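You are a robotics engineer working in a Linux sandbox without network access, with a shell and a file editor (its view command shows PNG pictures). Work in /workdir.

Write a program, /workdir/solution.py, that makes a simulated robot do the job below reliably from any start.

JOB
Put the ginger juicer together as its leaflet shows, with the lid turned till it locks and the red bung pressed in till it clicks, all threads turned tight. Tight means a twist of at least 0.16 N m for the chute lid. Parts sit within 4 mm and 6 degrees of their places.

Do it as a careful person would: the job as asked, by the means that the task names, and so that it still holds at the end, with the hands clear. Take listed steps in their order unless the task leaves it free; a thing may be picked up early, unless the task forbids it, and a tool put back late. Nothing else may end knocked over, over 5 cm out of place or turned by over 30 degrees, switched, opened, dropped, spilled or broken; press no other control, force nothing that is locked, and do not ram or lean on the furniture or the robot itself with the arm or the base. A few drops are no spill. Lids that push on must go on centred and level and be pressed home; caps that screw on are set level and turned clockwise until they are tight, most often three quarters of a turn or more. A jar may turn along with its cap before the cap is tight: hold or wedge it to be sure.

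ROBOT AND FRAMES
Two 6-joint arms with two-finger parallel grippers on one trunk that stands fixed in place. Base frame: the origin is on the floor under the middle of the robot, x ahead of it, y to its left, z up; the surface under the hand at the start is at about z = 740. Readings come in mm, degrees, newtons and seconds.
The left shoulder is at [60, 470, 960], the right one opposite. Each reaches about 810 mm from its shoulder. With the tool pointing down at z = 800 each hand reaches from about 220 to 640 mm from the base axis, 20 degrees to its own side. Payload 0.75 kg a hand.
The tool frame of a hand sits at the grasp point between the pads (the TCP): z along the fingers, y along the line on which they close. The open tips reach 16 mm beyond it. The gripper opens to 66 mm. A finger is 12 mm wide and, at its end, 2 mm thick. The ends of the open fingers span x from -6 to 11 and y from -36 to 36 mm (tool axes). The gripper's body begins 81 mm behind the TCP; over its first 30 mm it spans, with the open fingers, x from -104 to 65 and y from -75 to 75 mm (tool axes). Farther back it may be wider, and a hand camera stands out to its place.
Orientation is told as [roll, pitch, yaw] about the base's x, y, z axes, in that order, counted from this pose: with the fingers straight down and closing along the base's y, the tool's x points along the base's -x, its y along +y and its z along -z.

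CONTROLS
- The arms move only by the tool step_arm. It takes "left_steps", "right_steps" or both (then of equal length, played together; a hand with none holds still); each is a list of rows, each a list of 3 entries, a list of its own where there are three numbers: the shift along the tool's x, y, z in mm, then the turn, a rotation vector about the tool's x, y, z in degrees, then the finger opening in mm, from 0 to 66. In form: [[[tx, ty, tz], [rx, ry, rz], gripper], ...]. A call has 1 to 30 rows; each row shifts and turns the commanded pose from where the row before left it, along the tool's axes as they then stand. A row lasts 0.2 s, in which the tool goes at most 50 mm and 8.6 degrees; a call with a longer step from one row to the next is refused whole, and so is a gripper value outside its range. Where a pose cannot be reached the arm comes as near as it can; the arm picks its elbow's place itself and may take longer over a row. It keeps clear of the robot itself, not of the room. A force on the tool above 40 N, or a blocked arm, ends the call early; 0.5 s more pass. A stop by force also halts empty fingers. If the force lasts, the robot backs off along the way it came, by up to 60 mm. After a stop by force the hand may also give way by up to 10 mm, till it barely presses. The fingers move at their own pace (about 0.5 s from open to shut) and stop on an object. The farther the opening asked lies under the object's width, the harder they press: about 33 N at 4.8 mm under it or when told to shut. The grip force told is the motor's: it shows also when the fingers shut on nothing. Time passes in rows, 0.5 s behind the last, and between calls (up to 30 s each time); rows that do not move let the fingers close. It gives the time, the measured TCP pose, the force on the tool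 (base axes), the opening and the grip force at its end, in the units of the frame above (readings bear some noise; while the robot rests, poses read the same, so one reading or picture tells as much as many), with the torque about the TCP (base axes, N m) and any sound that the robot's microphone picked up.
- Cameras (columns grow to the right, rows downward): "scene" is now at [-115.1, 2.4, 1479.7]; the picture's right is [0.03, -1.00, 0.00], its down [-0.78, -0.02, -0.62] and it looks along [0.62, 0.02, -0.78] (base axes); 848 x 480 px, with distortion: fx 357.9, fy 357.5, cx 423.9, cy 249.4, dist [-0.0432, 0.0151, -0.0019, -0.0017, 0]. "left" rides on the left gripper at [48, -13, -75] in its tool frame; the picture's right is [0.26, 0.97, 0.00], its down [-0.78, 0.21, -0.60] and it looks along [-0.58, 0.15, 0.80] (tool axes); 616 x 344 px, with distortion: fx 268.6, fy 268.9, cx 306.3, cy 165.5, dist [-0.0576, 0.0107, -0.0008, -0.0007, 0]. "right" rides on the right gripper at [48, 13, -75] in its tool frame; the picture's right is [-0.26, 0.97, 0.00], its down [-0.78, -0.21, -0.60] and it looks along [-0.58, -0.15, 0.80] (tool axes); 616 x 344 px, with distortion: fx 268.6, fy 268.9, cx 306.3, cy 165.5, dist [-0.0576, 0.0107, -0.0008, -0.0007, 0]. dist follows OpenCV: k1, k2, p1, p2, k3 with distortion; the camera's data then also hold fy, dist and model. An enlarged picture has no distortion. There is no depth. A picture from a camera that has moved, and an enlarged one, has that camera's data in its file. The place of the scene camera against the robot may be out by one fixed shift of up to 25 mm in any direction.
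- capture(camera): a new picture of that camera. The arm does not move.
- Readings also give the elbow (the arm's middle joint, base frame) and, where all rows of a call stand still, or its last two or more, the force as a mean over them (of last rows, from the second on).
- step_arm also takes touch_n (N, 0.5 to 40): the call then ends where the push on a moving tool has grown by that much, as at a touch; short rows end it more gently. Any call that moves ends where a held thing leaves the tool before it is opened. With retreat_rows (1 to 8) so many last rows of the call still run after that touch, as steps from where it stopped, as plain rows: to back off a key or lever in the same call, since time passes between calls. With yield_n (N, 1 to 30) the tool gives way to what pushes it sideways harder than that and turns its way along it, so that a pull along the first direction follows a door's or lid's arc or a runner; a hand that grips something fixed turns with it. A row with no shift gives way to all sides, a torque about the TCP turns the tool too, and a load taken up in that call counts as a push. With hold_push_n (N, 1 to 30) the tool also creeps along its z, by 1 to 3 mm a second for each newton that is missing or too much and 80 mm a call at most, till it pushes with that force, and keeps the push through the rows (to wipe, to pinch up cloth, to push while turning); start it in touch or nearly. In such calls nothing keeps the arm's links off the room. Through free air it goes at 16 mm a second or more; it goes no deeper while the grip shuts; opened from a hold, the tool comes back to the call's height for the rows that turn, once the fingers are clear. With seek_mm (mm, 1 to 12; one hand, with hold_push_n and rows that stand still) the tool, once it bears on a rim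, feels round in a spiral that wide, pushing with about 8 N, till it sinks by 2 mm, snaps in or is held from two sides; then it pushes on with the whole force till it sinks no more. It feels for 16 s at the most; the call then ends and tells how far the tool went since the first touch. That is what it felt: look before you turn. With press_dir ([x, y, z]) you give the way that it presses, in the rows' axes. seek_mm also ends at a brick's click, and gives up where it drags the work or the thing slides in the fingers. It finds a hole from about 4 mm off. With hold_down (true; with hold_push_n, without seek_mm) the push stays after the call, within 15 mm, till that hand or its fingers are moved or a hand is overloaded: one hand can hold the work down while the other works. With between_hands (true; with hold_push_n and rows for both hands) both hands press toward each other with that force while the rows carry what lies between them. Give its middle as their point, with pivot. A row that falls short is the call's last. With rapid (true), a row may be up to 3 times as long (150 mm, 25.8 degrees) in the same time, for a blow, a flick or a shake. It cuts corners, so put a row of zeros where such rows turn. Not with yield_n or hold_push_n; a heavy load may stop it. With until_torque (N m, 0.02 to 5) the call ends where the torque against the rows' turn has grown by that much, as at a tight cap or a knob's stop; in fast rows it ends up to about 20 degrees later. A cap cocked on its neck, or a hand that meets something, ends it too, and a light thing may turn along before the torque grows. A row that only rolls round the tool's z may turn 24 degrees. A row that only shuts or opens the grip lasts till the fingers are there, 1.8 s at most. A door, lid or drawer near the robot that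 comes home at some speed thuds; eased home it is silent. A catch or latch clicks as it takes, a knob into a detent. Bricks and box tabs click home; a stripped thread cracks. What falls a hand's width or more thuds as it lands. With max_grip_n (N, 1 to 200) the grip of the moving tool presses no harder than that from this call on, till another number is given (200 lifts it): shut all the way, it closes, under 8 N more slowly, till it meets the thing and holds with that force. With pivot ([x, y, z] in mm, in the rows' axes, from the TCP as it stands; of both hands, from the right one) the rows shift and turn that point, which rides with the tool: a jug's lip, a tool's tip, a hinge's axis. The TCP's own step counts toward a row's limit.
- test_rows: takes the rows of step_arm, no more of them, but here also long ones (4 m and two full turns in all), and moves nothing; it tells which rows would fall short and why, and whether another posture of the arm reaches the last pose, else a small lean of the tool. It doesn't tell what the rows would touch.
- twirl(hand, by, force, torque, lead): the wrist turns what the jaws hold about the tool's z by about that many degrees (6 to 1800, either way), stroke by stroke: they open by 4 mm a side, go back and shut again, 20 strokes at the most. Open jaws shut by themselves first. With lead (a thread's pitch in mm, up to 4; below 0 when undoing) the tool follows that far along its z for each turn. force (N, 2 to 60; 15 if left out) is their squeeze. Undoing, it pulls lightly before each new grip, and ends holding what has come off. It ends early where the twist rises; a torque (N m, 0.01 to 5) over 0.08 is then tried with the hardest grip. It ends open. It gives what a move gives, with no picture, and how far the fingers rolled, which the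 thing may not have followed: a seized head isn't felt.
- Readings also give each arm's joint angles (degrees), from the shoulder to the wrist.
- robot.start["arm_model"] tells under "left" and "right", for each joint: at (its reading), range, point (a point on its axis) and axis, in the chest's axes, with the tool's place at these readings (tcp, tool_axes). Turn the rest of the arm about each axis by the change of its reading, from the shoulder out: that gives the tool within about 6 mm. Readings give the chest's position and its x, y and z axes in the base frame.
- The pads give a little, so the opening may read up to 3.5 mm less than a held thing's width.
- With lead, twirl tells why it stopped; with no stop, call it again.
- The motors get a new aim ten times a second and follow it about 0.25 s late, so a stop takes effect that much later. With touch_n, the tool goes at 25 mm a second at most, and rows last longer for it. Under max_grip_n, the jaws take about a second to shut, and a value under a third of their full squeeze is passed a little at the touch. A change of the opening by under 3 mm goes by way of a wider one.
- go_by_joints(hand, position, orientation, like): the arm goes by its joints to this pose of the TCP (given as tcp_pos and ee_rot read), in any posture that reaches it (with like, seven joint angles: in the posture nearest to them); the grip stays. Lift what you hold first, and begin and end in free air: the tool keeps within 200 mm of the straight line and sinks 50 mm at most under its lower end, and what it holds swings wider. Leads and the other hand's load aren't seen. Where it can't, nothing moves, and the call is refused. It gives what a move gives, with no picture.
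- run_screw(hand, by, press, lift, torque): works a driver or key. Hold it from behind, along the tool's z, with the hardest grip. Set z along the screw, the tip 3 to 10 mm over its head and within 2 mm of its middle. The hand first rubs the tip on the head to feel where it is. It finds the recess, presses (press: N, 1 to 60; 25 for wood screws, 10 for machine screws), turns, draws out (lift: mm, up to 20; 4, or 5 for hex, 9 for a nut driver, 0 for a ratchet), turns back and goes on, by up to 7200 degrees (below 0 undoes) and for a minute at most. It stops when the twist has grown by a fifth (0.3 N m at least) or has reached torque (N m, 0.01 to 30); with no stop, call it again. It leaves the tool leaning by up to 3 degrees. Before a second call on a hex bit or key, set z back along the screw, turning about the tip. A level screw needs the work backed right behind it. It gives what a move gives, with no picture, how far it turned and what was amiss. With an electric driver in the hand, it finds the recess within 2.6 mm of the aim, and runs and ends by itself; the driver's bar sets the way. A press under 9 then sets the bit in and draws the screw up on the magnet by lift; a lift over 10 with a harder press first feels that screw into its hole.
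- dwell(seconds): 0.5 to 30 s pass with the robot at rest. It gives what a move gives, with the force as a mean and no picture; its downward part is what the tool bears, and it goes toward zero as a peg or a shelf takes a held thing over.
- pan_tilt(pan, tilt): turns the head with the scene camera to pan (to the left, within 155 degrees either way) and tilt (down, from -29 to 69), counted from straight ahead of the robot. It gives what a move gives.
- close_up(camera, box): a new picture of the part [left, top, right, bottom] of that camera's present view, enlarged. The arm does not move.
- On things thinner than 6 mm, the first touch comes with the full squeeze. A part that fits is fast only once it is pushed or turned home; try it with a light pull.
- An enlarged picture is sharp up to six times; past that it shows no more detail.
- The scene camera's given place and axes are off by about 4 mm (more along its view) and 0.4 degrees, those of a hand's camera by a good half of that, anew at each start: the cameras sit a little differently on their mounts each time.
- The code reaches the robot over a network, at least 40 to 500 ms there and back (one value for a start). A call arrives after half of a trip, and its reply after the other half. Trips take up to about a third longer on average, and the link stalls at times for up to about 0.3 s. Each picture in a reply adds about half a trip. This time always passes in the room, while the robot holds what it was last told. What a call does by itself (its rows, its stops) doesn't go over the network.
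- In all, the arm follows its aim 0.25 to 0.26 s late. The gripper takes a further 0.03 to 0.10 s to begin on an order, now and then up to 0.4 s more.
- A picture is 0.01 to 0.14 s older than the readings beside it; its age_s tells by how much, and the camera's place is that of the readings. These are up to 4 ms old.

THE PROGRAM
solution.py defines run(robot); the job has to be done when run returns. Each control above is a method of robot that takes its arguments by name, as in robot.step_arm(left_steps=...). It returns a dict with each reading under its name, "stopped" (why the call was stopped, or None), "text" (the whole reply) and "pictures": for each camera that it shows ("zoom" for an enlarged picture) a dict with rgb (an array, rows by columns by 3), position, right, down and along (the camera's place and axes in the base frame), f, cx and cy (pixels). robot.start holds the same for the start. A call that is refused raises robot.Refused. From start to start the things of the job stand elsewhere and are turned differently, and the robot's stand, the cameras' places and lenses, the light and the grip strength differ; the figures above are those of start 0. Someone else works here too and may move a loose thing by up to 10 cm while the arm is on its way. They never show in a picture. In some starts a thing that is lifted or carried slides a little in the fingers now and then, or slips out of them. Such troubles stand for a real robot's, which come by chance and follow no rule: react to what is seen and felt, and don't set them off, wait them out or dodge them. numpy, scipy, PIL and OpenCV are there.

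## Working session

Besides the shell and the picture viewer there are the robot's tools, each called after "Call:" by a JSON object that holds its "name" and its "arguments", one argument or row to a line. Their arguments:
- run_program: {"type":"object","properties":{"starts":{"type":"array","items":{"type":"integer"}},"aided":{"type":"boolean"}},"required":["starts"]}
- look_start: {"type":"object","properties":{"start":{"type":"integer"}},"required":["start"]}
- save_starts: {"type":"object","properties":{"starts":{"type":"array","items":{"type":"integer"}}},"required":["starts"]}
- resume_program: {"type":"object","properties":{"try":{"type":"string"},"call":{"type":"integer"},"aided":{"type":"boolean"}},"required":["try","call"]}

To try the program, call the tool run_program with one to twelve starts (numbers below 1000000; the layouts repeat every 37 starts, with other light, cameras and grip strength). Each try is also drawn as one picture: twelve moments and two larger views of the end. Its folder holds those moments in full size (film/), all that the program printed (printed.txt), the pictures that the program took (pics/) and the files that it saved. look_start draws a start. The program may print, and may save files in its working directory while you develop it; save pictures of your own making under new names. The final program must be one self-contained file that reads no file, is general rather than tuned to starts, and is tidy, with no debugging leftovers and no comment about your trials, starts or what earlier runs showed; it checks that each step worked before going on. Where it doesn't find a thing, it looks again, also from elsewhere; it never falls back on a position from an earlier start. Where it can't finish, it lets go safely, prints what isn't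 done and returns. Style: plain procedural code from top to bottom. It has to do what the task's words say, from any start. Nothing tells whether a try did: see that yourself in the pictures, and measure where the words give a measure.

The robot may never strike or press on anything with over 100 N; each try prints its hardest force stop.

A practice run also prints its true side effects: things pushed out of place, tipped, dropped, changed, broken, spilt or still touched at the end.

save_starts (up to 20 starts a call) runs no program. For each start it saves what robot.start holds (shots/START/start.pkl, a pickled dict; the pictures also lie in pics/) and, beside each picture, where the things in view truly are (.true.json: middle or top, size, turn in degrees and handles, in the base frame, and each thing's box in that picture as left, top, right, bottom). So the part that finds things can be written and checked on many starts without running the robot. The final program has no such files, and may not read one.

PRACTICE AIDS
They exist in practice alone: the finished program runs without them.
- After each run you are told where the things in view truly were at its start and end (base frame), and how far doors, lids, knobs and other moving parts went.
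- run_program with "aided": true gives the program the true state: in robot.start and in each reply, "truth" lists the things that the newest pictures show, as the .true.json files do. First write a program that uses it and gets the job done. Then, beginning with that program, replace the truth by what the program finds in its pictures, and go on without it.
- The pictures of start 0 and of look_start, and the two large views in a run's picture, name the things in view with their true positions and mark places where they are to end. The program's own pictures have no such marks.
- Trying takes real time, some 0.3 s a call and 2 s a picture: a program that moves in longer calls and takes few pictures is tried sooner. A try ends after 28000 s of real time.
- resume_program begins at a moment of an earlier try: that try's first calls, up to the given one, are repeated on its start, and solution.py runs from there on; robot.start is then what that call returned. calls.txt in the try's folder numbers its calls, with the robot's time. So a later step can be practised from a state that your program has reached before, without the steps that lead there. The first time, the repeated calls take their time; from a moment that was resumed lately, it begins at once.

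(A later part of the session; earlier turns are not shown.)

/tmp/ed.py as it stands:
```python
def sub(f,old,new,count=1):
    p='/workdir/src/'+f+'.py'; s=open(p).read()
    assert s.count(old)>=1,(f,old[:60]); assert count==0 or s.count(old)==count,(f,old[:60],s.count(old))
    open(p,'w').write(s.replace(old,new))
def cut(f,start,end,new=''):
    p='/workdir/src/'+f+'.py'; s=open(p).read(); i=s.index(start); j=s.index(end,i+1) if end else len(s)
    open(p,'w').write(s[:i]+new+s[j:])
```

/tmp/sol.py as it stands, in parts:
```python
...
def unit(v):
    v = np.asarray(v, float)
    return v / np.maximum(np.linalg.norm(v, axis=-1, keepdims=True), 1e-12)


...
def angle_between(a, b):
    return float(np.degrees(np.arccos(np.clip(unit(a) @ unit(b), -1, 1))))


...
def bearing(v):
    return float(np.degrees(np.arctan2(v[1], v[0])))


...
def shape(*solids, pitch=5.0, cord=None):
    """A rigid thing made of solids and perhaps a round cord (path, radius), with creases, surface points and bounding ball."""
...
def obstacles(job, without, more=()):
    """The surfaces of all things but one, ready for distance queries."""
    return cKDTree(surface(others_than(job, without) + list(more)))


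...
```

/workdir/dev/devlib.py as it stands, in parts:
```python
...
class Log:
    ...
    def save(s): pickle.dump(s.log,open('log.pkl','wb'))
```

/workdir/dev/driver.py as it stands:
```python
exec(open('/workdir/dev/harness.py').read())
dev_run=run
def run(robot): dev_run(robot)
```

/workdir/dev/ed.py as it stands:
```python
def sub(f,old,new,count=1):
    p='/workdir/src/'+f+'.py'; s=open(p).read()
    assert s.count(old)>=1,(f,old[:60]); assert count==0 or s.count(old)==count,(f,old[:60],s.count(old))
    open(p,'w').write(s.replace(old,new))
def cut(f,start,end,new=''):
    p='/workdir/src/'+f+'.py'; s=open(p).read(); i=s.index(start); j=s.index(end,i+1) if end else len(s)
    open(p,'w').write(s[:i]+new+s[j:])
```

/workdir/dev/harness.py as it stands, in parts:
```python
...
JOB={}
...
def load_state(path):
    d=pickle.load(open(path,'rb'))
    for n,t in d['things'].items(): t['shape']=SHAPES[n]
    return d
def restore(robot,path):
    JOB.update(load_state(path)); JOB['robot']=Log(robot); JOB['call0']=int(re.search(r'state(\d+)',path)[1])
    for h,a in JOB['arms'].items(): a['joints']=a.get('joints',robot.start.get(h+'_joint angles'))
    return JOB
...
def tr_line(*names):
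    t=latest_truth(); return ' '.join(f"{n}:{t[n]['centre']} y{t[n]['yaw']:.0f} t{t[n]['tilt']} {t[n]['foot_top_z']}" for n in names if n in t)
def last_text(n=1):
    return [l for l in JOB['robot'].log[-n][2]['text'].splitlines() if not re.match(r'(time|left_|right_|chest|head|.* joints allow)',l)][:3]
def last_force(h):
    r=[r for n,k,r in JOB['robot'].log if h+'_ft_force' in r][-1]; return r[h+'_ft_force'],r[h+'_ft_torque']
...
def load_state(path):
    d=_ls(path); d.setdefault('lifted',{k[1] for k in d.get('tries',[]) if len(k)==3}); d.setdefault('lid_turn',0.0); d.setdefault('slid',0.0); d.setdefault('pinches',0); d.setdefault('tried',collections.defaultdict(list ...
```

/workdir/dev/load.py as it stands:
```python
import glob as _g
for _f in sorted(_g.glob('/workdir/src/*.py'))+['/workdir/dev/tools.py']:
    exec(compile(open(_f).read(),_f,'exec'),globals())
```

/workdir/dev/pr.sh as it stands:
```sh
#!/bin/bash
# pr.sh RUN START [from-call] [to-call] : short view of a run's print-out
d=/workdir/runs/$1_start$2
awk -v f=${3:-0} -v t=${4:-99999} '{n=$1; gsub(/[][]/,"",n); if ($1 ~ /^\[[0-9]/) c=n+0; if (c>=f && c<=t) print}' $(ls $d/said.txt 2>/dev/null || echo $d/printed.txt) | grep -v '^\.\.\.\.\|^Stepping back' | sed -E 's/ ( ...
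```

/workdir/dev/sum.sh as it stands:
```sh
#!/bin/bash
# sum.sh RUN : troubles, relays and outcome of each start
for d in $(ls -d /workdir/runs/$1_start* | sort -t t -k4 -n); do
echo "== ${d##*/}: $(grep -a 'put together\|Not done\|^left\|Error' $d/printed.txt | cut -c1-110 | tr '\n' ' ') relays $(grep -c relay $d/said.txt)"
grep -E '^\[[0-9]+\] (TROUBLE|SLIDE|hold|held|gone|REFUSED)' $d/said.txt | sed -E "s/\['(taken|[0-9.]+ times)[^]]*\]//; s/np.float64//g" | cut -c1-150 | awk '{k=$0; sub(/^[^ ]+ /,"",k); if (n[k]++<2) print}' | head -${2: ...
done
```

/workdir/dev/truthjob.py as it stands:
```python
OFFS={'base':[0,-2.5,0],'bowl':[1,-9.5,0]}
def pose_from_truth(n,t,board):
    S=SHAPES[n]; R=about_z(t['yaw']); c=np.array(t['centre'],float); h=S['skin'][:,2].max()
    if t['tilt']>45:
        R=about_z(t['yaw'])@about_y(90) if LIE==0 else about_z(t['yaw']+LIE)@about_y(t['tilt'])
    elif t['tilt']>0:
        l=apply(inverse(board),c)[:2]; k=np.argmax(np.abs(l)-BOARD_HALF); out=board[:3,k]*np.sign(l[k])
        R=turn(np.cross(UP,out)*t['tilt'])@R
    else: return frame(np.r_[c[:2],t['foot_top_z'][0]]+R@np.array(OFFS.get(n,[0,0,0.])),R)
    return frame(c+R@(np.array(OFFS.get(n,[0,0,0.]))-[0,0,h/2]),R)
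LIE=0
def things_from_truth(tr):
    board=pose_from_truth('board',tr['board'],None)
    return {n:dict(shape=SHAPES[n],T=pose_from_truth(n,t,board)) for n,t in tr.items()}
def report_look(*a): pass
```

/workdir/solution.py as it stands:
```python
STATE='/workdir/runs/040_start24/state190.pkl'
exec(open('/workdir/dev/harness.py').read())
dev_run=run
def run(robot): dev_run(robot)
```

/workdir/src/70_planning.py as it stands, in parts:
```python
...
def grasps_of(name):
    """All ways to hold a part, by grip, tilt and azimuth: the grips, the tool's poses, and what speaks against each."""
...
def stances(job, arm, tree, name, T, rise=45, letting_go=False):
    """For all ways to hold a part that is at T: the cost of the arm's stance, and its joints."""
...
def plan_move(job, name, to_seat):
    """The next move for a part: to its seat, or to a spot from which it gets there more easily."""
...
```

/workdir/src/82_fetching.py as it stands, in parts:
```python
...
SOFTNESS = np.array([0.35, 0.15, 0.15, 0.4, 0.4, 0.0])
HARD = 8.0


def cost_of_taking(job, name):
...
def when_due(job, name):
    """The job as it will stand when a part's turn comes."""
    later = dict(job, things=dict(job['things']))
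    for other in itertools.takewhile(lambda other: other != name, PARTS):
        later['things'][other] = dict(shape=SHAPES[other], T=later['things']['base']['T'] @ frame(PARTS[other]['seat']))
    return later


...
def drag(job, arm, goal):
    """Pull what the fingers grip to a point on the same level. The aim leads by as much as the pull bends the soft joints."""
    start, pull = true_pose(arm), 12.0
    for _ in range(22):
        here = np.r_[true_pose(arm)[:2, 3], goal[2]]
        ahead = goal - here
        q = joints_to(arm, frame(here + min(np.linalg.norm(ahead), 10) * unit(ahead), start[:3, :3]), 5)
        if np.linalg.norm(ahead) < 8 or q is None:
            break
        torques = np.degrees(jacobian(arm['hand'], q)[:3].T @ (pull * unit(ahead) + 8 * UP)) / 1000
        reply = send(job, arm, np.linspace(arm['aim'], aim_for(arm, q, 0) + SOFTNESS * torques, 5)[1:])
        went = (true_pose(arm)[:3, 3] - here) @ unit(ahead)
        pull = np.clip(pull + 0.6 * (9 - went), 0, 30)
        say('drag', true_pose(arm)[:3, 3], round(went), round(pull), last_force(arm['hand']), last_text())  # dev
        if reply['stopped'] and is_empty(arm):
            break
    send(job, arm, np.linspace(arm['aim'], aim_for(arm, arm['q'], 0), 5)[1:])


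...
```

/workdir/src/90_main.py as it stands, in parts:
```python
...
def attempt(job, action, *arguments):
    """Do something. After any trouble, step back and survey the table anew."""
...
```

```bash
cd /workdir; cat > /tmp/t22.py <<'EOF'
import os; os.chdir('/tmp/w')
exec(open('/workdir/dev/harness.py').read())
job=load_state('/workdir/runs/034_start22/state040.pkl')
for a in job['arms'].values(): a['oriented']=True
class R: log=[0]
job['robot']=R; JOB.update(job)
th=job['things']
for n,t in th.items(): print(n,t['T'][:3,3].round(),round(bearing(t['T'][:3,0])),round(angle_between(t['T'][:3,2],UP)))
def show(job,name):
    tree,T=obstacles(job,name),job['things'][name]['T']
    grips,poses,own=grasps_of(name)
    for arm in job['arms'].values():
        c,q=stances(job,arm,tree,name,T); c=c+own
        idx=np.argsort(c,axis=None)[:6]
        print(arm['hand'],[(grips[g][0],TILTS[t],AZIMUTHS[a],round(c[g,t,a],1)) for g,t,a in zip(*np.unravel_index(idx,c.shape)) if c[g,t,a]<np.inf])
show(job,'hopper')
m=plan_move(job,'hopper',False); print(m['cost'],m['spot'])
print('later'); show(when_due(job,'hopper'),'hopper')
EOF
export OMP_NUM_THREADS=1 OPENBLAS_NUM_THREADS=1; python /tmp/t22.py
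```

```text
board [438.  18. 740.] -90 0
leaflet [721.  13. 740.] 7 0
pusher [ 630. -123.  740.] 0 0
auger [380. 414. 748.] 159 21
holder [ 321. -312.  752.] 0 0
hopper [617.  26. 747.] 0 24
base [473. -32. 752.] -82 0
bowl [550. 251. 752.] -23 0
lid [ 504. -332.  752.] 0 0
pulp cup [ 396. -351.  752.] 0 0
strainer [353.  43. 752.] 0 0
juice cup [ 347. -115.  752.] 0 0
cage [355. 166. 752.] 0 0
bung [ 321. -312.  758.] 0 0
sieve [ 339. -243.  752.] 0 0
left [(0, 57, 135, np.float64(3.6)), (0, 62, 135, np.float64(4.7)), (0, -62, 315, np.float64(7.5)), (0, -57, 315, np.float64(8.1)), (0, -57, 330, np.float64(8.4)), (0, -62, 330, np.float64(8.6))]
right []
13.23202542579632 [[  1.    -0.     0.   299.96]
 [  0.     1.     0.   103.47]
 [  0.     0.     1.   752.  ]
 [  0.     0.     0.     1.  ]]
later
left [(0, 57, 135, np.float64(3.6)), (0, 62, 135, np.float64(4.7)), (0, -62, 315, np.float64(7.5)), (0, -57, 315, np.float64(8.1)), (0, -57, 330, np.float64(8.4)), (0, -62, 330, np.float64(8.6))]
right []
```

```bash
cd /workdir; cp dev/driver.py solution.py
```

```text
(no output)
```

Call:
{"name": "run_program", "arguments": {
  "starts": [22,20,24,29,31,33,34,35,36],
  "aided": true
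}}

```text
start 22: the program ran to its end; ended at 878 s after 459 calls; force stops 0; side effects: none; picture: runs/042_start22/film.png
truly, at the start (base frame, mm): juicer base middle [493.0, 30.0, 816.0], turned -90.0 degrees; juice cup middle [341.0, -98.0, 788.0], turned 22.0 degrees; froth sieve middle [332.0, -226.0, 764.0], turned 29.0 degrees; pulp cup middle [389.0, -334.0, 788.0], turned -47.0 degrees; juicing bowl middle [548.0, 276.0, 783.0], turned -23.0 degrees; wiper cage middle [349.0, 182.0, 777.0], turned 114.0 degrees; strainer screen middle [347.0, 59.0, 779.0], turned 38.0 degrees; juicer auger middle [373.0, 436.0, 773.0], turned -168.0 degrees; ginger pusher middle [622.0, -112.0, 779.0], turned 94.0 degrees; spout bung middle [315.0, -295.0, 769.0], turned -90.0 degrees; chute lid middle [498.0, -316.0, 778.0], turned 83.0 degrees; juicer prep board middle [430.0, 30.0, 746.0], turned -90.0 degrees; bung holder middle [315.0, -295.0, 759.0], turned -90.0 degrees
truly, at the end (base frame, mm): juicer base middle [491.0, -43.0, 816.0], turned -85.0 degrees; juice cup middle [481.0, 54.0, 798.0], turned 52.0 degrees; froth sieve middle [481.0, 55.0, 832.0], turned 149.0 degrees; pulp cup middle [499.0, -142.0, 798.0], turned -112.0 degrees; juicing bowl middle [497.0, -42.0, 883.0], turned -86.0 degrees; wiper cage middle [488.0, -44.0, 882.0], turned 99.0 degrees; strainer screen middle [487.0, -44.0, 884.0], turned 35.0 degrees; juicer auger middle [489.0, -44.0, 885.0], turned 35.0 degrees; feed hopper middle [486.0, -44.0, 957.0], turned -130.0 degrees; ginger pusher middle [486.0, -44.0, 956.0], turned 79.0 degrees; spout bung middle [481.0, 33.0, 889.0], turned 45.0 degrees; chute lid middle [487.0, -43.0, 931.0], turned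 -44.0 degrees; bung holder middle [318.0, -343.0, 759.0], turned -90.0 degrees
Stepping back: the auger is not where it was
Stepping back: the auger is not where it was
Stepping back: the auger is not where it was
The juicer is put together.
['heard: snap']

start 20: the program ran to its end; ended at 878 s after 424 calls; force stops 0; side effects: none; picture: runs/042_start20/film.png
truly, at the start (base frame, mm): juicer base middle [549.0, 54.0, 816.0], turned -104.0 degrees; juice cup middle [434.0, -321.0, 783.0], turned 150.0 degrees; froth sieve middle [383.0, -93.0, 764.0], turned 127.0 degrees; pulp cup middle [329.0, -334.0, 776.0], turned 102.0 degrees; juicing bowl middle [626.0, 412.0, 783.0], turned 80.0 degrees; wiper cage middle [349.0, 259.0, 777.0], turned -100.0 degrees; strainer screen middle [501.0, 403.0, 779.0], turned 175.0 degrees; juicer auger middle [328.0, 132.0, 780.0], turned 67.0 degrees; feed hopper middle [343.0, 6.0, 768.0], turned -31.0 degrees; ginger pusher middle [670.0, -132.0, 779.0], turned 12.0 degrees; spout bung middle [365.0, -245.0, 769.0], turned -90.0 degrees; chute lid middle [580.0, -235.0, 778.0], turned -90.0 degrees; bung holder middle [365.0, -245.0, 759.0], turned -90.0 degrees; juicer prep board middle [480.0, 80.0, 746.0], turned -90.0 degrees
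truly, at the end (base frame, mm): juicer base middle [549.0, 54.0, 816.0], turned -104.0 degrees; juice cup middle [572.0, 151.0, 798.0], turned -90.0 degrees; froth sieve middle [572.0, 151.0, 832.0], turned 153.0 degrees; pulp cup middle [523.0, -41.0, 798.0], turned 52.0 degrees; juicing bowl middle [556.0, 55.0, 883.0], turned -104.0 degrees; wiper cage middle [545.0, 56.0, 882.0], turned 3.0 degrees; strainer screen middle [546.0, 55.0, 884.0], turned 71.0 degrees; juicer auger middle [546.0, 55.0, 885.0], turned -46.0 degrees; feed hopper middle [545.0, 56.0, 957.0], turned 42.0 degrees; ginger pusher middle [545.0, 55.0, 956.0], turned 20.0 degrees; spout bung middle [565.0, 131.0, 889.0], turned -43.0 degrees; chute lid middle [546.0, 56.0, 931.0], turned 59.0 degrees
Stepping back: a move was stopped: stopped in row 9 (left hand): the held thing left the tool; the commanded pose is now the measured one
The juicer is put together.
['heard: snap']

start 24: the program ran to its end; ended at 724 s after 442 calls; force stops 0; side effects: none; picture: runs/042_start24/film.png
truly, at the start (base frame, mm): juicer base middle [571.0, -44.0, 816.0], turned -71.0 degrees; juice cup middle [593.0, -240.0, 788.0], turned -89.0 degrees; froth sieve middle [376.0, -466.0, 752.0], turned 132.0 degrees; pulp cup middle [410.0, 27.0, 788.0], turned -177.0 degrees; juicing bowl middle [591.0, 264.0, 783.0], turned 63.0 degrees; wiper cage middle [337.0, 308.0, 777.0], turned -19.0 degrees; strainer screen middle [440.0, 234.0, 779.0], turned -8.0 degrees; juicer auger middle [316.0, 95.0, 780.0], turned -105.0 degrees; feed hopper middle [327.0, -109.0, 768.0], turned 19.0 degrees; ginger pusher middle [357.0, -291.0, 791.0], turned -76.0 degrees; spout bung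 middle [371.0, -367.0, 769.0], turned -89.0 degrees; chute lid middle [586.0, -334.0, 778.0], turned 1.0 degrees; juicer prep board middle [478.0, -40.0, 746.0], turned -89.0 degrees; bung holder middle [371.0, -367.0, 759.0], turned -89.0 degrees
truly, at the end (base frame, mm): juicer base middle [571.0, -44.0, 816.0], turned -71.0 degrees; juice cup middle [537.0, 49.0, 798.0], turned -39.0 degrees; froth sieve middle [536.0, 49.0, 832.0], turned 86.0 degrees; pulp cup middle [603.0, -138.0, 798.0], turned 177.0 degrees; juicing bowl middle [576.0, -41.0, 883.0], turned -72.0 degrees; wiper cage middle [568.0, -45.0, 882.0], turned -118.0 degrees; strainer screen middle [568.0, -45.0, 884.0], turned -134.0 degrees; juicer auger middle [568.0, -45.0, 885.0], turned -130.0 degrees; feed hopper middle [569.0, -45.0, 957.0], turned 98.0 degrees; ginger pusher middle [569.0, -45.0, 956.0], turned 33.0 degrees; spout bung middle [543.0, 29.0, 889.0], turned 146.0 degrees; chute lid middle [567.0, -45.0, 931.0], turned 128.0 degrees; bung holder middle [370.0, -367.0, 759.0], turned -89.0 degrees
The juicer is put together.
['heard: snap']

start 29: the program ran to its end; ended at 785 s after 471 calls; force stops 0; side effects: none; picture: runs/042_start29/film.png
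truly, at the start (base frame, mm): juicer base middle [578.0, 12.0, 816.0], turned -74.0 degrees; juice cup middle [617.0, -199.0, 788.0], turned 11.0 degrees; froth sieve middle [387.0, -233.0, 764.0], turned 132.0 degrees; pulp cup middle [508.0, -276.0, 788.0], turned -138.0 degrees; juicing bowl middle [716.0, 293.0, 780.0], turned 172.0 degrees; wiper cage middle [496.0, 373.0, 777.0], turned -129.0 degrees; strainer screen middle [461.0, 251.0, 779.0], turned 114.0 degrees; juicer auger middle [395.0, 120.0, 780.0], turned -141.0 degrees; feed hopper middle [404.0, 27.0, 768.0], turned -7.0 degrees; ginger pusher middle [516.0, -364.0, 791.0], turned -6.0 degrees; spout bung middle [424.0, -329.0, 769.0], turned -89.0 degrees; chute lid middle [634.0, -345.0, 778.0], turned -59.0 degrees; bung holder middle [424.0, -329.0, 759.0], turned -89.0 degrees; juicer prep board middle [535.0, -2.0, 746.0], turned -89.0 degrees
truly, at the end (base frame, mm): juicer base middle [578.0, 12.0, 816.0], turned -74.0 degrees; juice cup middle [550.0, 107.0, 798.0], turned 52.0 degrees; froth sieve middle [550.0, 107.0, 832.0], turned -168.0 degrees; pulp cup middle [603.0, -84.0, 798.0], turned -177.0 degrees; juicing bowl middle [583.0, 16.0, 883.0], turned -75.0 degrees; wiper cage middle [572.0, 12.0, 882.0], turned -70.0 degrees; strainer screen middle [573.0, 12.0, 884.0], turned 44.0 degrees; juicer auger middle [575.0, 11.0, 885.0], turned 166.0 degrees; feed hopper middle [573.0, 11.0, 957.0], turned -66.0 degrees; ginger pusher middle [572.0, 11.0, 956.0], turned 114.0 degrees; spout bung middle [554.0, 86.0, 889.0], turned -15.0 degrees; chute lid middle [574.0, 12.0, 931.0], turned -149.0 degrees
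Stepping back: the pulp cup is not where it was
The juicer is put together.
['heard: snap']

start 31: the program ran to its end; ended at 743 s after 385 calls; force stops 0; side effects: none; picture: runs/042_start31/film.png
truly, at the start (base frame, mm): juicer base middle [493.0, 30.0, 816.0], turned -90.0 degrees; juice cup middle [340.0, -196.0, 788.0], turned 59.0 degrees; froth sieve middle [338.0, -51.0, 764.0], turned 52.0 degrees; pulp cup middle [533.0, -180.0, 788.0], turned -5.0 degrees; juicing bowl middle [535.0, 296.0, 783.0], turned -90.0 degrees; wiper cage middle [285.0, 318.0, 777.0], turned -81.0 degrees; strainer screen middle [402.0, 257.0, 779.0], turned 119.0 degrees; juicer auger middle [286.0, 84.0, 780.0], turned -102.0 degrees; feed hopper middle [314.0, -380.0, 756.0], turned -134.0 degrees; ginger pusher middle [408.0, -377.0, 779.0], turned -144.0 degrees; spout bung middle [315.0, -295.0, 769.0], turned -90.0 degrees; chute lid middle [530.0, -285.0, 778.0], turned -90.0 degrees; juicer prep board middle [430.0, 30.0, 746.0], turned -90.0 degrees; bung holder middle [315.0, -295.0, 759.0], turned -90.0 degrees
truly, at the end (base frame, mm): juicer base middle [493.0, 30.0, 816.0], turned -90.0 degrees; juice cup middle [490.0, 128.0, 798.0], turned 0.0 degrees; froth sieve middle [490.0, 129.0, 832.0], turned 71.0 degrees; pulp cup middle [490.0, -68.0, 798.0], turned 5.0 degrees; juicing bowl middle [500.0, 32.0, 883.0], turned -91.0 degrees; wiper cage middle [491.0, 31.0, 882.0], turned 162.0 degrees; strainer screen middle [490.0, 30.0, 884.0], turned 43.0 degrees; feed hopper middle [490.0, 31.0, 957.0], turned -30.0 degrees; ginger pusher middle [490.0, 30.0, 956.0], turned -10.0 degrees; spout bung middle [492.0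, 108.0, 889.0], turned -2.0 degrees; chute lid middle [491.0, 31.0, 931.0], turned 29.0 degrees; bung holder middle [315.0, -296.0, 759.0], turned -90.0 degrees
The juicer is put together.
['heard: snap']

start 33: the program ran to its end; ended at 822 s after 469 calls; force stops 0; side effects: none; picture: runs/042_start33/film.png
truly, at the start (base frame, mm): juicer base middle [531.0, -10.0, 816.0], turned -89.0 degrees; juice cup middle [481.0, -261.0, 788.0], turned 161.0 degrees; froth sieve middle [431.0, -428.0, 752.0], turned 31.0 degrees; pulp cup middle [364.0, -104.0, 788.0], turned -91.0 degrees; juicing bowl middle [586.0, 317.0, 783.0], turned -41.0 degrees; wiper cage middle [418.0, 354.0, 777.0], turned 177.0 degrees; strainer screen middle [391.0, 128.0, 779.0], turned 53.0 degrees; juicer auger middle [320.0, 226.0, 780.0], turned 63.0 degrees; feed hopper middle [346.0, -222.0, 768.0], turned -38.0 degrees; ginger pusher middle [628.0, -183.0, 791.0], turned -163.0 degrees; spout bung middle [360.0, -338.0, 769.0], turned -89.0 degrees; chute lid middle [590.0, -398.0, 776.0], turned 17.0 degrees; juicer prep board middle [468.0, -11.0, 746.0], turned -89.0 degrees; bung holder middle [360.0, -338.0, 759.0], turned -89.0 degrees
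truly, at the end (base frame, mm): juicer base middle [531.0, -10.0, 816.0], turned -89.0 degrees; juice cup middle [527.0, 89.0, 798.0], turned -162.0 degrees; froth sieve middle [527.0, 89.0, 832.0], turned 37.0 degrees; pulp cup middle [530.0, -109.0, 798.0], turned -124.0 degrees; juicing bowl middle [537.0, -8.0, 883.0], turned -89.0 degrees; wiper cage middle [526.0, -10.0, 882.0], turned 64.0 degrees; strainer screen middle [525.0, -10.0, 884.0], turned 34.0 degrees; juicer auger middle [528.0, -10.0, 885.0], turned -28.0 degrees; feed hopper middle [526.0, -10.0, 957.0], turned 74.0 degrees; ginger pusher middle [527.0, -10.0, 956.0], turned 167.0 degrees; spout bung middle [526.0, 68.0, 889.0], turned 46.0 degrees; chute lid middle [527.0, -9.0, 931.0], turned 168.0 degrees; bung holder middle [360.0, -340.0, 759.0], turned -89.0 degrees
Stepping back: the pusher is not where it was
Stepping back: the pusher is not where it was
The juicer is put together.
['heard: snap']

start 34: the program ran to its end; ended at 929 s after 439 calls; force stops 0; side effects: none; picture: runs/042_start34/film.png
truly, at the start (base frame, mm): juicer base middle [543.0, 30.0, 816.0], turned -90.0 degrees; juice cup middle [466.0, -222.0, 788.0], turned 156.0 degrees; froth sieve middle [349.0, -117.0, 764.0], turned -61.0 degrees; pulp cup middle [389.0, -380.0, 781.0], turned 168.0 degrees; juicing bowl middle [611.0, 264.0, 783.0], turned -1.0 degrees; wiper cage middle [445.0, 345.0, 777.0], turned -90.0 degrees; strainer screen middle [383.0, 180.0, 779.0], turned 114.0 degrees; juicer auger middle [337.0, 434.0, 773.0], turned -24.0 degrees; feed hopper middle [414.0, -3.0, 768.0], turned 144.0 degrees; ginger pusher middle [433.0, -95.0, 791.0], turned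 -110.0 degrees; spout bung middle [365.0, -295.0, 769.0], turned -90.0 degrees; chute lid middle [580.0, -285.0, 778.0], turned -90.0 degrees; juicer prep board middle [480.0, 30.0, 746.0], turned -90.0 degrees; bung holder middle [365.0, -295.0, 759.0], turned -90.0 degrees
truly, at the end (base frame, mm): juicer base middle [543.0, 30.0, 816.0], turned -90.0 degrees; juice cup middle [541.0, 128.0, 798.0], turned -64.0 degrees; froth sieve middle [540.0, 129.0, 832.0], turned -40.0 degrees; pulp cup middle [541.0, -69.0, 798.0], turned 162.0 degrees; juicing bowl middle [550.0, 32.0, 883.0], turned -91.0 degrees; wiper cage middle [539.0, 30.0, 882.0], turned -17.0 degrees; strainer screen middle [539.0, 31.0, 884.0], turned -175.0 degrees; feed hopper middle [540.0, 31.0, 957.0], turned 119.0 degrees; ginger pusher middle [540.0, 31.0, 956.0], turned -105.0 degrees; spout bung middle [541.0, 108.0, 889.0], turned 39.0 degrees; chute lid middle [540.0, 31.0, 931.0], turned 43.0 degrees
Stepping back: the juice cup is not in the hand
The juicer is put together.
['heard: snap']

start 35: the program ran to its end; ended at 711 s after 435 calls; force stops 0; side effects: none; picture: runs/042_start35/film.png
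truly, at the start (base frame, mm): juicer base middle [544.0, 106.0, 816.0], turned -10.0 degrees; juice cup middle [671.0, -105.0, 782.0], turned 171.0 degrees; froth sieve middle [572.0, -367.0, 752.0], turned -23.0 degrees; pulp cup middle [453.0, -245.0, 788.0], turned 29.0 degrees; juicing bowl middle [592.0, 312.0, 783.0], turned -91.0 degrees; wiper cage middle [367.0, 388.0, 777.0], turned -132.0 degrees; strainer screen middle [332.0, 157.0, 779.0], turned 101.0 degrees; juicer auger middle [476.0, 256.0, 780.0], turned 175.0 degrees; feed hopper middle [478.0, -27.0, 768.0], turned 111.0 degrees; ginger pusher middle [470.0, -376.0, 760.0], turned 142.0 degrees; spout bung middle [358.0, -273.0, 769.0], turned -91.0 degrees; chute lid middle [470.0, -135.0, 778.0], turned -92.0 degrees; juicer prep board middle [481.0, 49.0, 746.0], turned -91.0 degrees; bung holder middle [358.0, -273.0, 759.0], turned -91.0 degrees
truly, at the end (base frame, mm): juicer base middle [544.0, 106.0, 816.0], turned -10.0 degrees; juice cup middle [446.0, 120.0, 798.0], turned -176.0 degrees; froth sieve middle [446.0, 120.0, 832.0], turned 116.0 degrees; pulp cup middle [641.0, 87.0, 798.0], turned 74.0 degrees; juicing bowl middle [544.0, 115.0, 883.0], turned -10.0 degrees; wiper cage middle [543.0, 106.0, 882.0], turned -105.0 degrees; strainer screen middle [543.0, 106.0, 884.0], turned 164.0 degrees; feed hopper middle [542.0, 106.0, 957.0], turned 111.0 degrees; ginger pusher middle [543.0, 105.0, 956.0], turned -179.0 degrees; spout bung middle [467.0, 119.0, 889.0], turned 8.0 degrees; chute lid middle [543.0, 105.0, 931.0], turned 117.0 degrees
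The juicer is put together.
['heard: snap']

start 36: the program ran to its end; ended at 672 s after 400 calls; force stops 0; side effects: none; picture: runs/042_start36/film.png
truly, at the start (base frame, mm): juicer base middle [537.0, -21.0, 816.0], turned -90.0 degrees; juice cup middle [543.0, -270.0, 788.0], turned 93.0 degrees; froth sieve middle [397.0, 61.0, 764.0], turned 40.0 degrees; pulp cup middle [432.0, -432.0, 776.0], turned -126.0 degrees; juicing bowl middle [575.0, 307.0, 783.0], turned -179.0 degrees; wiper cage middle [408.0, 388.0, 772.0], turned -118.0 degrees; strainer screen middle [544.0, 183.0, 779.0], turned -102.0 degrees; juicer auger middle [332.0, 227.0, 780.0], turned 149.0 degrees; feed hopper middle [390.0, -46.0, 768.0], turned 95.0 degrees; ginger pusher middle [438.0, -252.0, 791.0], turned -141.0 degrees; spout bung middle [357.0, -345.0, 769.0], turned -90.0 degrees; chute lid middle [342.0, -169.0, 778.0], turned 94.0 degrees; bung holder middle [357.0, -345.0, 759.0], turned -90.0 degrees; juicer prep board middle [475.0, -20.0, 746.0], turned -90.0 degrees
truly, at the end (base frame, mm): juicer base middle [537.0, -21.0, 816.0], turned -90.0 degrees; juice cup middle [536.0, 78.0, 798.0], turned -115.0 degrees; froth sieve middle [536.0, 78.0, 832.0], turned 34.0 degrees; pulp cup middle [535.0, -120.0, 798.0], turned 176.0 degrees; juicing bowl middle [543.0, -20.0, 883.0], turned -90.0 degrees; wiper cage middle [532.0, -20.0, 882.0], turned 112.0 degrees; strainer screen middle [533.0, -20.0, 884.0], turned -47.0 degrees; juicer auger middle [534.0, -21.0, 885.0], turned -150.0 degrees; feed hopper middle [533.0, -20.0, 957.0], turned 169.0 degrees; ginger pusher middle [532.0, -20.0, 956.0], turned 128.0 degrees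; spout bung middle [533.0, 56.0, 889.0], turned 74.0 degrees; chute lid middle [533.0, -21.0, 931.0], turned -12.0 degrees; bung holder middle [358.0, -346.0, 759.0], turned -90.0 degrees
The juicer is put together.
['heard: snap']
```

```bash
cd /workdir; bash dev/sum.sh 042 8; bash dev/pr.sh 042 22 0 75 | grep -v "nudge"
```

```text
== 042_start20: The juicer is put together.  relays 3
[374] TROUBLE a move was stopped: stopped in row 9 (left hand): the held thing left the tool; the commanded pose is now the measured one ['stopped in 
[376] hold 0.0 (0.851095234517583, 114)
== 042_start22: The juicer is put together.  relays 1
[21] SLIDE 80 right 0.3981568164600937 base:[493.0, 30.0, 816.0] y-90 t0 [752.0, 880.0] board:[430.0, 30.0, 746.0] y-90 t0 [740.0, 752.0]
[267] TROUBLE the auger is not where it was 
[279] TROUBLE the auger is not where it was 
== 042_start24: The juicer is put together.  relays 3
== 042_start29: The juicer is put together.  relays 4
[66] TROUBLE the pulp cup is not where it was 
== 042_start31: The juicer is put together.  relays 1
== 042_start33: The juicer is put together.  relays 4
[18] TROUBLE the pusher is not where it was 
[419] TROUBLE the pusher is not where it was 
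== 042_start34: The juicer is put together.  relays 2
[48] hold 0.0 (0.6090752946568025, 126)
[48] TROUBLE the juice cup is not in the hand ['stopped in row 1 (left hand): the held thing left the tool; the commanded pose is now the measured one
== 042_start35: The juicer is put together.  relays 2
== 042_start36: The juicer is put together.  relays 2
[10] SURVEY missing ['hopper'] fix [-8.02 12.36] 
[10] STEP take_bearings [] 38
[13] look l all=0.89/1641 shift [3.4 -18.5 2.6 2.1 -1.4 -4.] 
[13] STEP take_bearings [] 40
[17] look r all=0.83/1847 shift [6.5 -6.5 4. -0.3 -2.3 1.] 
[17] STEP fetch ['juice cup'] 42
[21] look l all=0.82/1198 shift [2.8 -0.3 0.3 -0.5 0. -0.1] 
[21] SURVEY missing [] fix [-8.02 12.36] 
[21] FETCH hopper inf inf [((inf), -50), (inf, 50), ((6.5), 80), (inf, 110), ((7.5), 140)]
[21] SLIDE 80 right 0.3981568164600937 base:[493.0, 30.0, 816.0] y-90 t0 [752.0, 880.0] board:[430.0, 30.0, 746.0] y-90 t0 [740.0, 752.0]
[25] look r all=0.88/640 shift [-0.7 -1. -2.1 0.2 -0.7 0.] 
[28] look r all=0.92/523 shift [-0.2 -0.3 -0.3 -0. -0. -0.] 
[30] take miss [1.05 -0.47 0.05]
[31] width 10.9
[32] drag [494.55 13.39 880.4] 3 16 ([19.3, 29.7, -1.5], [0.02, -0.11, -0.04]) []
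[33] drag [492.64 9.34 880.93] 4 19 ([18.2, 29.6, -1.7], [0.17, 0.01, -0.13]) []
[34] drag [490.9 4.88 880.53] 4 21 ([14.9, 26.9, -1.3], [0.06, 0.1, -0.08]) []
[35] drag [489.21 -0.09 880.74] 5 24 ([7.6, 20.3, -1.4], [0.41, -0.23, -0.08]) []
[36] drag [488.16 -5.04 880.66] 5 26 ([13.9, 28.1, 0.0], [-0.17, 0.01, -0.06]) []
[37] drag [487.44 -10.79 880.7] 6 28 ([10.3, 26.6, 0.9], [0.3, -0.08, -0.08]) []
[38] drag [487.41 -17.08 880.5] 6 30 ([11.4, 28.3, 0.3], [0.1, 0.07, -0.02]) []
[39] drag [488.99 -25.5 880.8] 9 30 ([10.0, 27.0, 0.3], [-0.02, -0.07, -0.08]) []
[40] drag [489.37 -33.02 880.48] 7 30 ([10.4, 26.2, 0.2], [-0.15, 0.1, -0.05]) []
[41] drag [490.65 -40.05 880.77] 7 30 ([8.2, 25.7, 0.1], [0.02, -0.07, -0.04]) []
[42] drag [493.72 -51.07 880.49] 11 29 ([7.3, 22.2, -0.5], [0.12, 0.26, -0.09]) []
[43] drag [494.36 -57.79 880.56] 7 30 ([10.3, 26.0, -0.5], [-0.12, 0.03, -0.07]) []
[53] juicer [0.91]
[53] SURVEY missing [] fix [-8.02 12.36] pulp cup:e17 auger:e17
[53] slid base:[491.0, -43.0, 816.0] y-85 t0 [752.0, 880.0]
[53] STEP fetch ['hopper'] 142
[53] STEP move_part ['juice cup'] 143
[53] PLAN juice cup left (0, 58, 56.8, 1) tilt 30 cost 1.0 
[56] look l all=0.97/327 shift [3.9 -2.4 -1. 0.2 -0.4 0.1] juice cup: e [-0.6 0.1 0.] tilt 0.0/0 foot 752.0
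[59] look l all=0.96/251 shift [-0.1 -0.1 -0.5 0. -0. 0.] juice cup: e [-0.6 0.1 0.] tilt 0.0/0 foot 752.0
[65] take miss [-0.31 0.25 -0.47]
[66] width 55.4
[68] look l all=0.95/98 shift [0. 0.1 0.2 -0.1 -0.1 0.] juice cup: e [-1. 0.8 0.7] tilt 0.4/0 foot 780.0
[71] look l all=0.86/1512 shift [0.8 0.3 0.2 -0.2 0.1 0.1] juice cup: e [0. 0.2 -0.] tilt 0.5/0 foot 787.0
[72] hover miss [0.62 1.42 -0.68]
[74] look l all=0.84/1444 shift [0. -0.2 0.2 -0. 0. 0.] juice cup: e [-0.5 0.9 0.5] tilt 0.1/0 foot 775.0
```

```bash
cd /workdir; cat > /tmp/e2.py <<'EOF'
exec(open('/workdir/dev/ed.py').read())
sub('82_fetching',"(pull * unit(ahead) + 8 * UP)","(pull * unit(ahead) + LIFT * UP)")
sub('82_fetching',"HARD = 8.0\n","HARD = 8.0\nLIFT = 22.0\n")
sub('82_fetching',"last_force(arm['hand']), last_text())  # dev","last_force(arm['hand']), last_text(), tr_line('base', 'board'))  # dev")
EOF
python /tmp/e2.py; cat > solution.py <<'EOF'
STATE='/workdir/runs/042_start22/state017.pkl'
exec(open('/workdir/dev/harness.py').read())
def run(robot):
    try:
        job=restore(robot,STATE)
        job['scene']['image']=np.zeros(job['scene']['image'].shape[:2]+(3,),np.float32)
        print(attempt(job,fetch,'hopper'))
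    except Exception: traceback.print_exc(file=sys.stdout)
    finally: JOB['robot'].save()
EOF
```

```text
(no output)
```

Call:
{"name": "resume_program", "arguments": {
  "try": "042_start22",
  "call": 17,
  "aided": true
}}

```text
start 22: the program ran to its end; ended at 168 s after 38 calls; force stops 3, the hardest at 40 N; side effects: none; picture: runs/043_start22/film.png
truly, at the start (base frame, mm): juicer base middle [493.0, 30.0, 816.0], turned -90.0 degrees; juice cup middle [341.0, -98.0, 788.0], turned 22.0 degrees; froth sieve middle [332.0, -226.0, 764.0], turned 29.0 degrees; pulp cup middle [389.0, -334.0, 788.0], turned -47.0 degrees; juicing bowl middle [548.0, 276.0, 783.0], turned -23.0 degrees; wiper cage middle [349.0, 182.0, 777.0], turned 114.0 degrees; strainer screen middle [347.0, 59.0, 779.0], turned 38.0 degrees; juicer auger middle [373.0, 436.0, 773.0], turned -168.0 degrees; ginger pusher middle [622.0, -112.0, 779.0], turned 94.0 degrees; spout bung middle [315.0, -295.0, 769.0], turned -90.0 degrees; chute lid middle [498.0, -316.0, 778.0], turned 83.0 degrees; juicer prep board middle [430.0, 30.0, 746.0], turned -90.0 degrees; bung holder middle [315.0, -295.0, 759.0], turned -90.0 degrees
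truly, at the end (base frame, mm): juicer base middle [493.0, -41.0, 816.0], turned -77.0 degrees; juice cup middle [342.0, -103.0, 788.0], turned 22.0 degrees; froth sieve middle [333.0, -231.0, 764.0], turned 29.0 degrees; pulp cup middle [390.0, -339.0, 788.0], turned -47.0 degrees; juicing bowl middle [549.0, 271.0, 783.0], turned -23.0 degrees; wiper cage middle [350.0, 177.0, 777.0], turned 114.0 degrees; strainer screen middle [348.0, 54.0, 779.0], turned 37.0 degrees; juicer auger middle [373.0, 436.0, 773.0], turned -169.0 degrees; feed hopper middle [616.0, 37.0, 762.0], turned -76.0 degrees; ginger pusher middle [622.0, -112.0, 779.0], turned 94.0 degrees; spout bung middle [316.0, -300.0, 769.0], turned -90.0 degrees; chute lid middle [499.0, -321.0, 778.0], turned 83.0 degrees; bung holder middle [316.0, -300.0, 759.0], turned -90.0 degrees
None
```

```bash
cd /workdir; bash dev/pr.sh 043 22 | grep -v "nudge" | cut -c1-260; grep drag runs/043_start22/said.txt | sed -E 's/.*(base:.*)/\1/' | head -20
```

```text
[17] STEP fetch ['hopper'] 1
[21] look l strai=0.69/279 all=0.79/1196 shift [3.2 -0.5 0.1 -0.5 0.1 -0.2] 
[21] SURVEY missing [] fix [-8.02 12.36] 
[21] FETCH hopper inf inf [((inf), -50), (inf, 50), ((6.4), 80), ((8.0), 110), ((7.5), 140)]
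[21] SLIDE 80 right 0.3981568053604956 base:[493.0, 30.0, 816.0] y-90 t0 [752.0, 880.0] board:[430.0, 30.0, 746.0] y-90 t0 [740.0, 752.0]
[25] look r all=0.89/637 shift [-0.7 -1.5 -2.2 0.3 -0.7 -0.] 
[28] look r all=0.91/514 shift [-0. 0.3 0. 0. -0. 0.] 
[30] take miss [-0.39 -0.21 0.4]
[31] width 10.9
[32] drag [495.21 15.47 879.36] 0 17 ([-8.3, -10.2, -4.9], [0.31, -0.25, -0.06]) ['stops so far: 1, the hardest at 40 N', 'stopped in row 4 (right hand): the force on the tool passed its limit at 40 N (the readings are f
[33] drag [494.11 13.38 879.47] 2 21 ([-8.9, -10.4, -4.2], [0.32, -0.2, -0.05]) ['stops so far: 2, the hardest at 40 N', 'stopped in row 4 (right hand): the force on the tool passed its limit at 40 N (the readings are fr
[34] drag [493.19 10.09 879.66] 3 25 ([-8.3, -10.3, -4.4], [0.31, -0.2, -0.08]) ['stops so far: 3, the hardest at 40 N', 'stopped in row 4 (right hand): the force on the tool passed its limit at 40 N (the readings are fr
[35] drag [492.56 5.91 879.35] 4 28 ([17.8, 32.1, -10.3], [-0.18, 0.21, -0.03]) ['stops so far: 3, the hardest at 40 N'] base:[490.0, 21.0, 816.0] y-88 t0 [752.0, 880.0] board:[430.0, 29.0, 746.0] y-90 t0 [740.0, 752.0]
[36] drag [492.25 -0. 879.33] 6 30 ([11.2, 25.9, -11.2], [0.18, -0.24, -0.1]) ['stops so far: 3, the hardest at 40 N'] base:[490.0, 15.0, 816.0] y-87 t0 [752.0, 880.0] board:[430.0, 29.0, 746.0] y-90 t0 [740.0, 752.0]
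[37] drag [492.89 -7.3 879.41] 7 30 ([13.7, 28.5, -9.2], [0.02, 0.3, -0.06]) ['stops so far: 3, the hardest at 40 N'] base:[490.0, 7.0, 816.0] y-86 t0 [752.0, 880.0] board:[430.0, 29.0, 746.0] y-90 t0 [740.0, 752.0]
[38] drag [493.24 -14.47 879.53] 7 30 ([12.9, 29.3, -9.1], [-0.12, 0.1, -0.07]) ['stops so far: 3, the hardest at 40 N'] base:[491.0, 1.0, 816.0] y-85 t0 [752.0, 880.0] board:[430.0, 28.0, 746.0] y-90 t0 [740.0, 752.0]
[39] drag [493.8 -20.88 879.7] 6 30 ([12.0, 28.5, -10.5], [-0.19, 0.15, -0.04]) ['stops so far: 3, the hardest at 40 N'] base:[491.0, -6.0, 816.0] y-84 t0 [752.0, 880.0] board:[430.0, 28.0, 746.0] y-90 t0 [740.0, 752.0]
[40] drag [494.35 -27.17 879.89] 6 30 ([13.7, 29.0, -10.1], [-0.2, 0.11, -0.04]) ['stops so far: 3, the hardest at 40 N'] base:[492.0, -12.0, 816.0] y-83 t0 [752.0, 880.0] board:[430.0, 27.0, 746.0] y-90 t0 [740.0, 752.0
[41] drag [494.61 -33.18 879.76] 6 30 ([9.1, 24.7, -11.3], [0.19, -0.22, -0.09]) ['stops so far: 3, the hardest at 40 N'] base:[492.0, -18.0, 816.0] y-82 t0 [752.0, 880.0] board:[430.0, 27.0, 746.0] y-90 t0 [740.0, 752.0
[42] drag [494.59 -38.8 879.94] 6 30 ([12.2, 27.4, -10.2], [-0.2, 0.08, -0.02]) ['stops so far: 3, the hardest at 40 N'] base:[492.0, -24.0, 816.0] y-81 t0 [752.0, 880.0] board:[430.0, 26.0, 746.0] y-90 t0 [740.0, 752.0]
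[43] drag [494.76 -44.94 880.09] 6 30 ([12.2, 26.7, -10.7], [-0.18, 0.14, -0.05]) ['stops so far: 3, the hardest at 40 N'] base:[492.0, -29.0, 816.0] y-79 t0 [752.0, 880.0] board:[431.0, 26.0, 746.0] y-90 t0 [740.0, 752.
[44] drag [495.12 -51.34 880.18] 6 30 ([12.4, 27.2, -10.0], [-0.2, 0.17, -0.11]) ['stops so far: 3, the hardest at 40 N'] base:[493.0, -36.0, 816.0] y-78 t0 [752.0, 880.0] board:[431.0, 26.0, 746.0] y-90 t0 [740.0, 752.0
[45] drag [495.59 -56.66 880.15] 5 30 ([11.3, 24.9, -9.3], [-0.17, 0.11, -0.04]) ['stops so far: 3, the hardest at 40 N'] base:[493.0, -41.0, 816.0] y-77 t0 [752.0, 880.0] board:[431.0, 25.0, 746.0] y-90 t0 [740.0, 752.0
[55] juicer [0.6, 0.9, 0.84, 0.56, 0.6, 0.43]
[55] SURVEY missing [] fix [-8.02 12.36] 
[55] slid base:[493.0, -41.0, 816.0] y-77 t0 [752.0, 880.0]
base:[492.0, 30.0, 816.0] y-90 t0 [752.0, 880.0] board:[430.0, 30.0, 746.0] y-90 t0 [740.0, 752.0]
base:[492.0, 28.0, 816.0] y-90 t0 [752.0, 880.0] board:[430.0, 30.0, 746.0] y-90 t0 [740.0, 752.0]
base:[490.0, 25.0, 816.0] y-89 t0 [752.0, 880.0] board:[430.0, 30.0, 746.0] y-90 t0 [740.0, 752.0]
base:[490.0, 21.0, 816.0] y-88 t0 [752.0, 880.0] board:[430.0, 29.0, 746.0] y-90 t0 [740.0, 752.0]
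base:[490.0, 15.0, 816.0] y-87 t0 [752.0, 880.0] board:[430.0, 29.0, 746.0] y-90 t0 [740.0, 752.0]
base:[490.0, 7.0, 816.0] y-86 t0 [752.0, 880.0] board:[430.0, 29.0, 746.0] y-90 t0 [740.0, 752.0]
base:[491.0, 1.0, 816.0] y-85 t0 [752.0, 880.0] board:[430.0, 28.0, 746.0] y-90 t0 [740.0, 752.0]
base:[491.0, -6.0, 816.0] y-84 t0 [752.0, 880.0] board:[430.0, 28.0, 746.0] y-90 t0 [740.0, 752.0]
base:[492.0, -12.0, 816.0] y-83 t0 [752.0, 880.0] board:[430.0, 27.0, 746.0] y-90 t0 [740.0, 752.0]
base:[492.0, -18.0, 816.0] y-82 t0 [752.0, 880.0] board:[430.0, 27.0, 746.0] y-90 t0 [740.0, 752.0]
base:[492.0, -24.0, 816.0] y-81 t0 [752.0, 880.0] board:[430.0, 26.0, 746.0] y-90 t0 [740.0, 752.0]
base:[492.0, -29.0, 816.0] y-79 t0 [752.0, 880.0] board:[431.0, 26.0, 746.0] y-90 t0 [740.0, 752.0]
base:[493.0, -36.0, 816.0] y-78 t0 [752.0, 880.0] board:[431.0, 26.0, 746.0] y-90 t0 [740.0, 752.0]
base:[493.0, -41.0, 816.0] y-77 t0 [752.0, 880.0] board:[431.0, 25.0, 746.0] y-90 t0 [740.0, 752.0]
```

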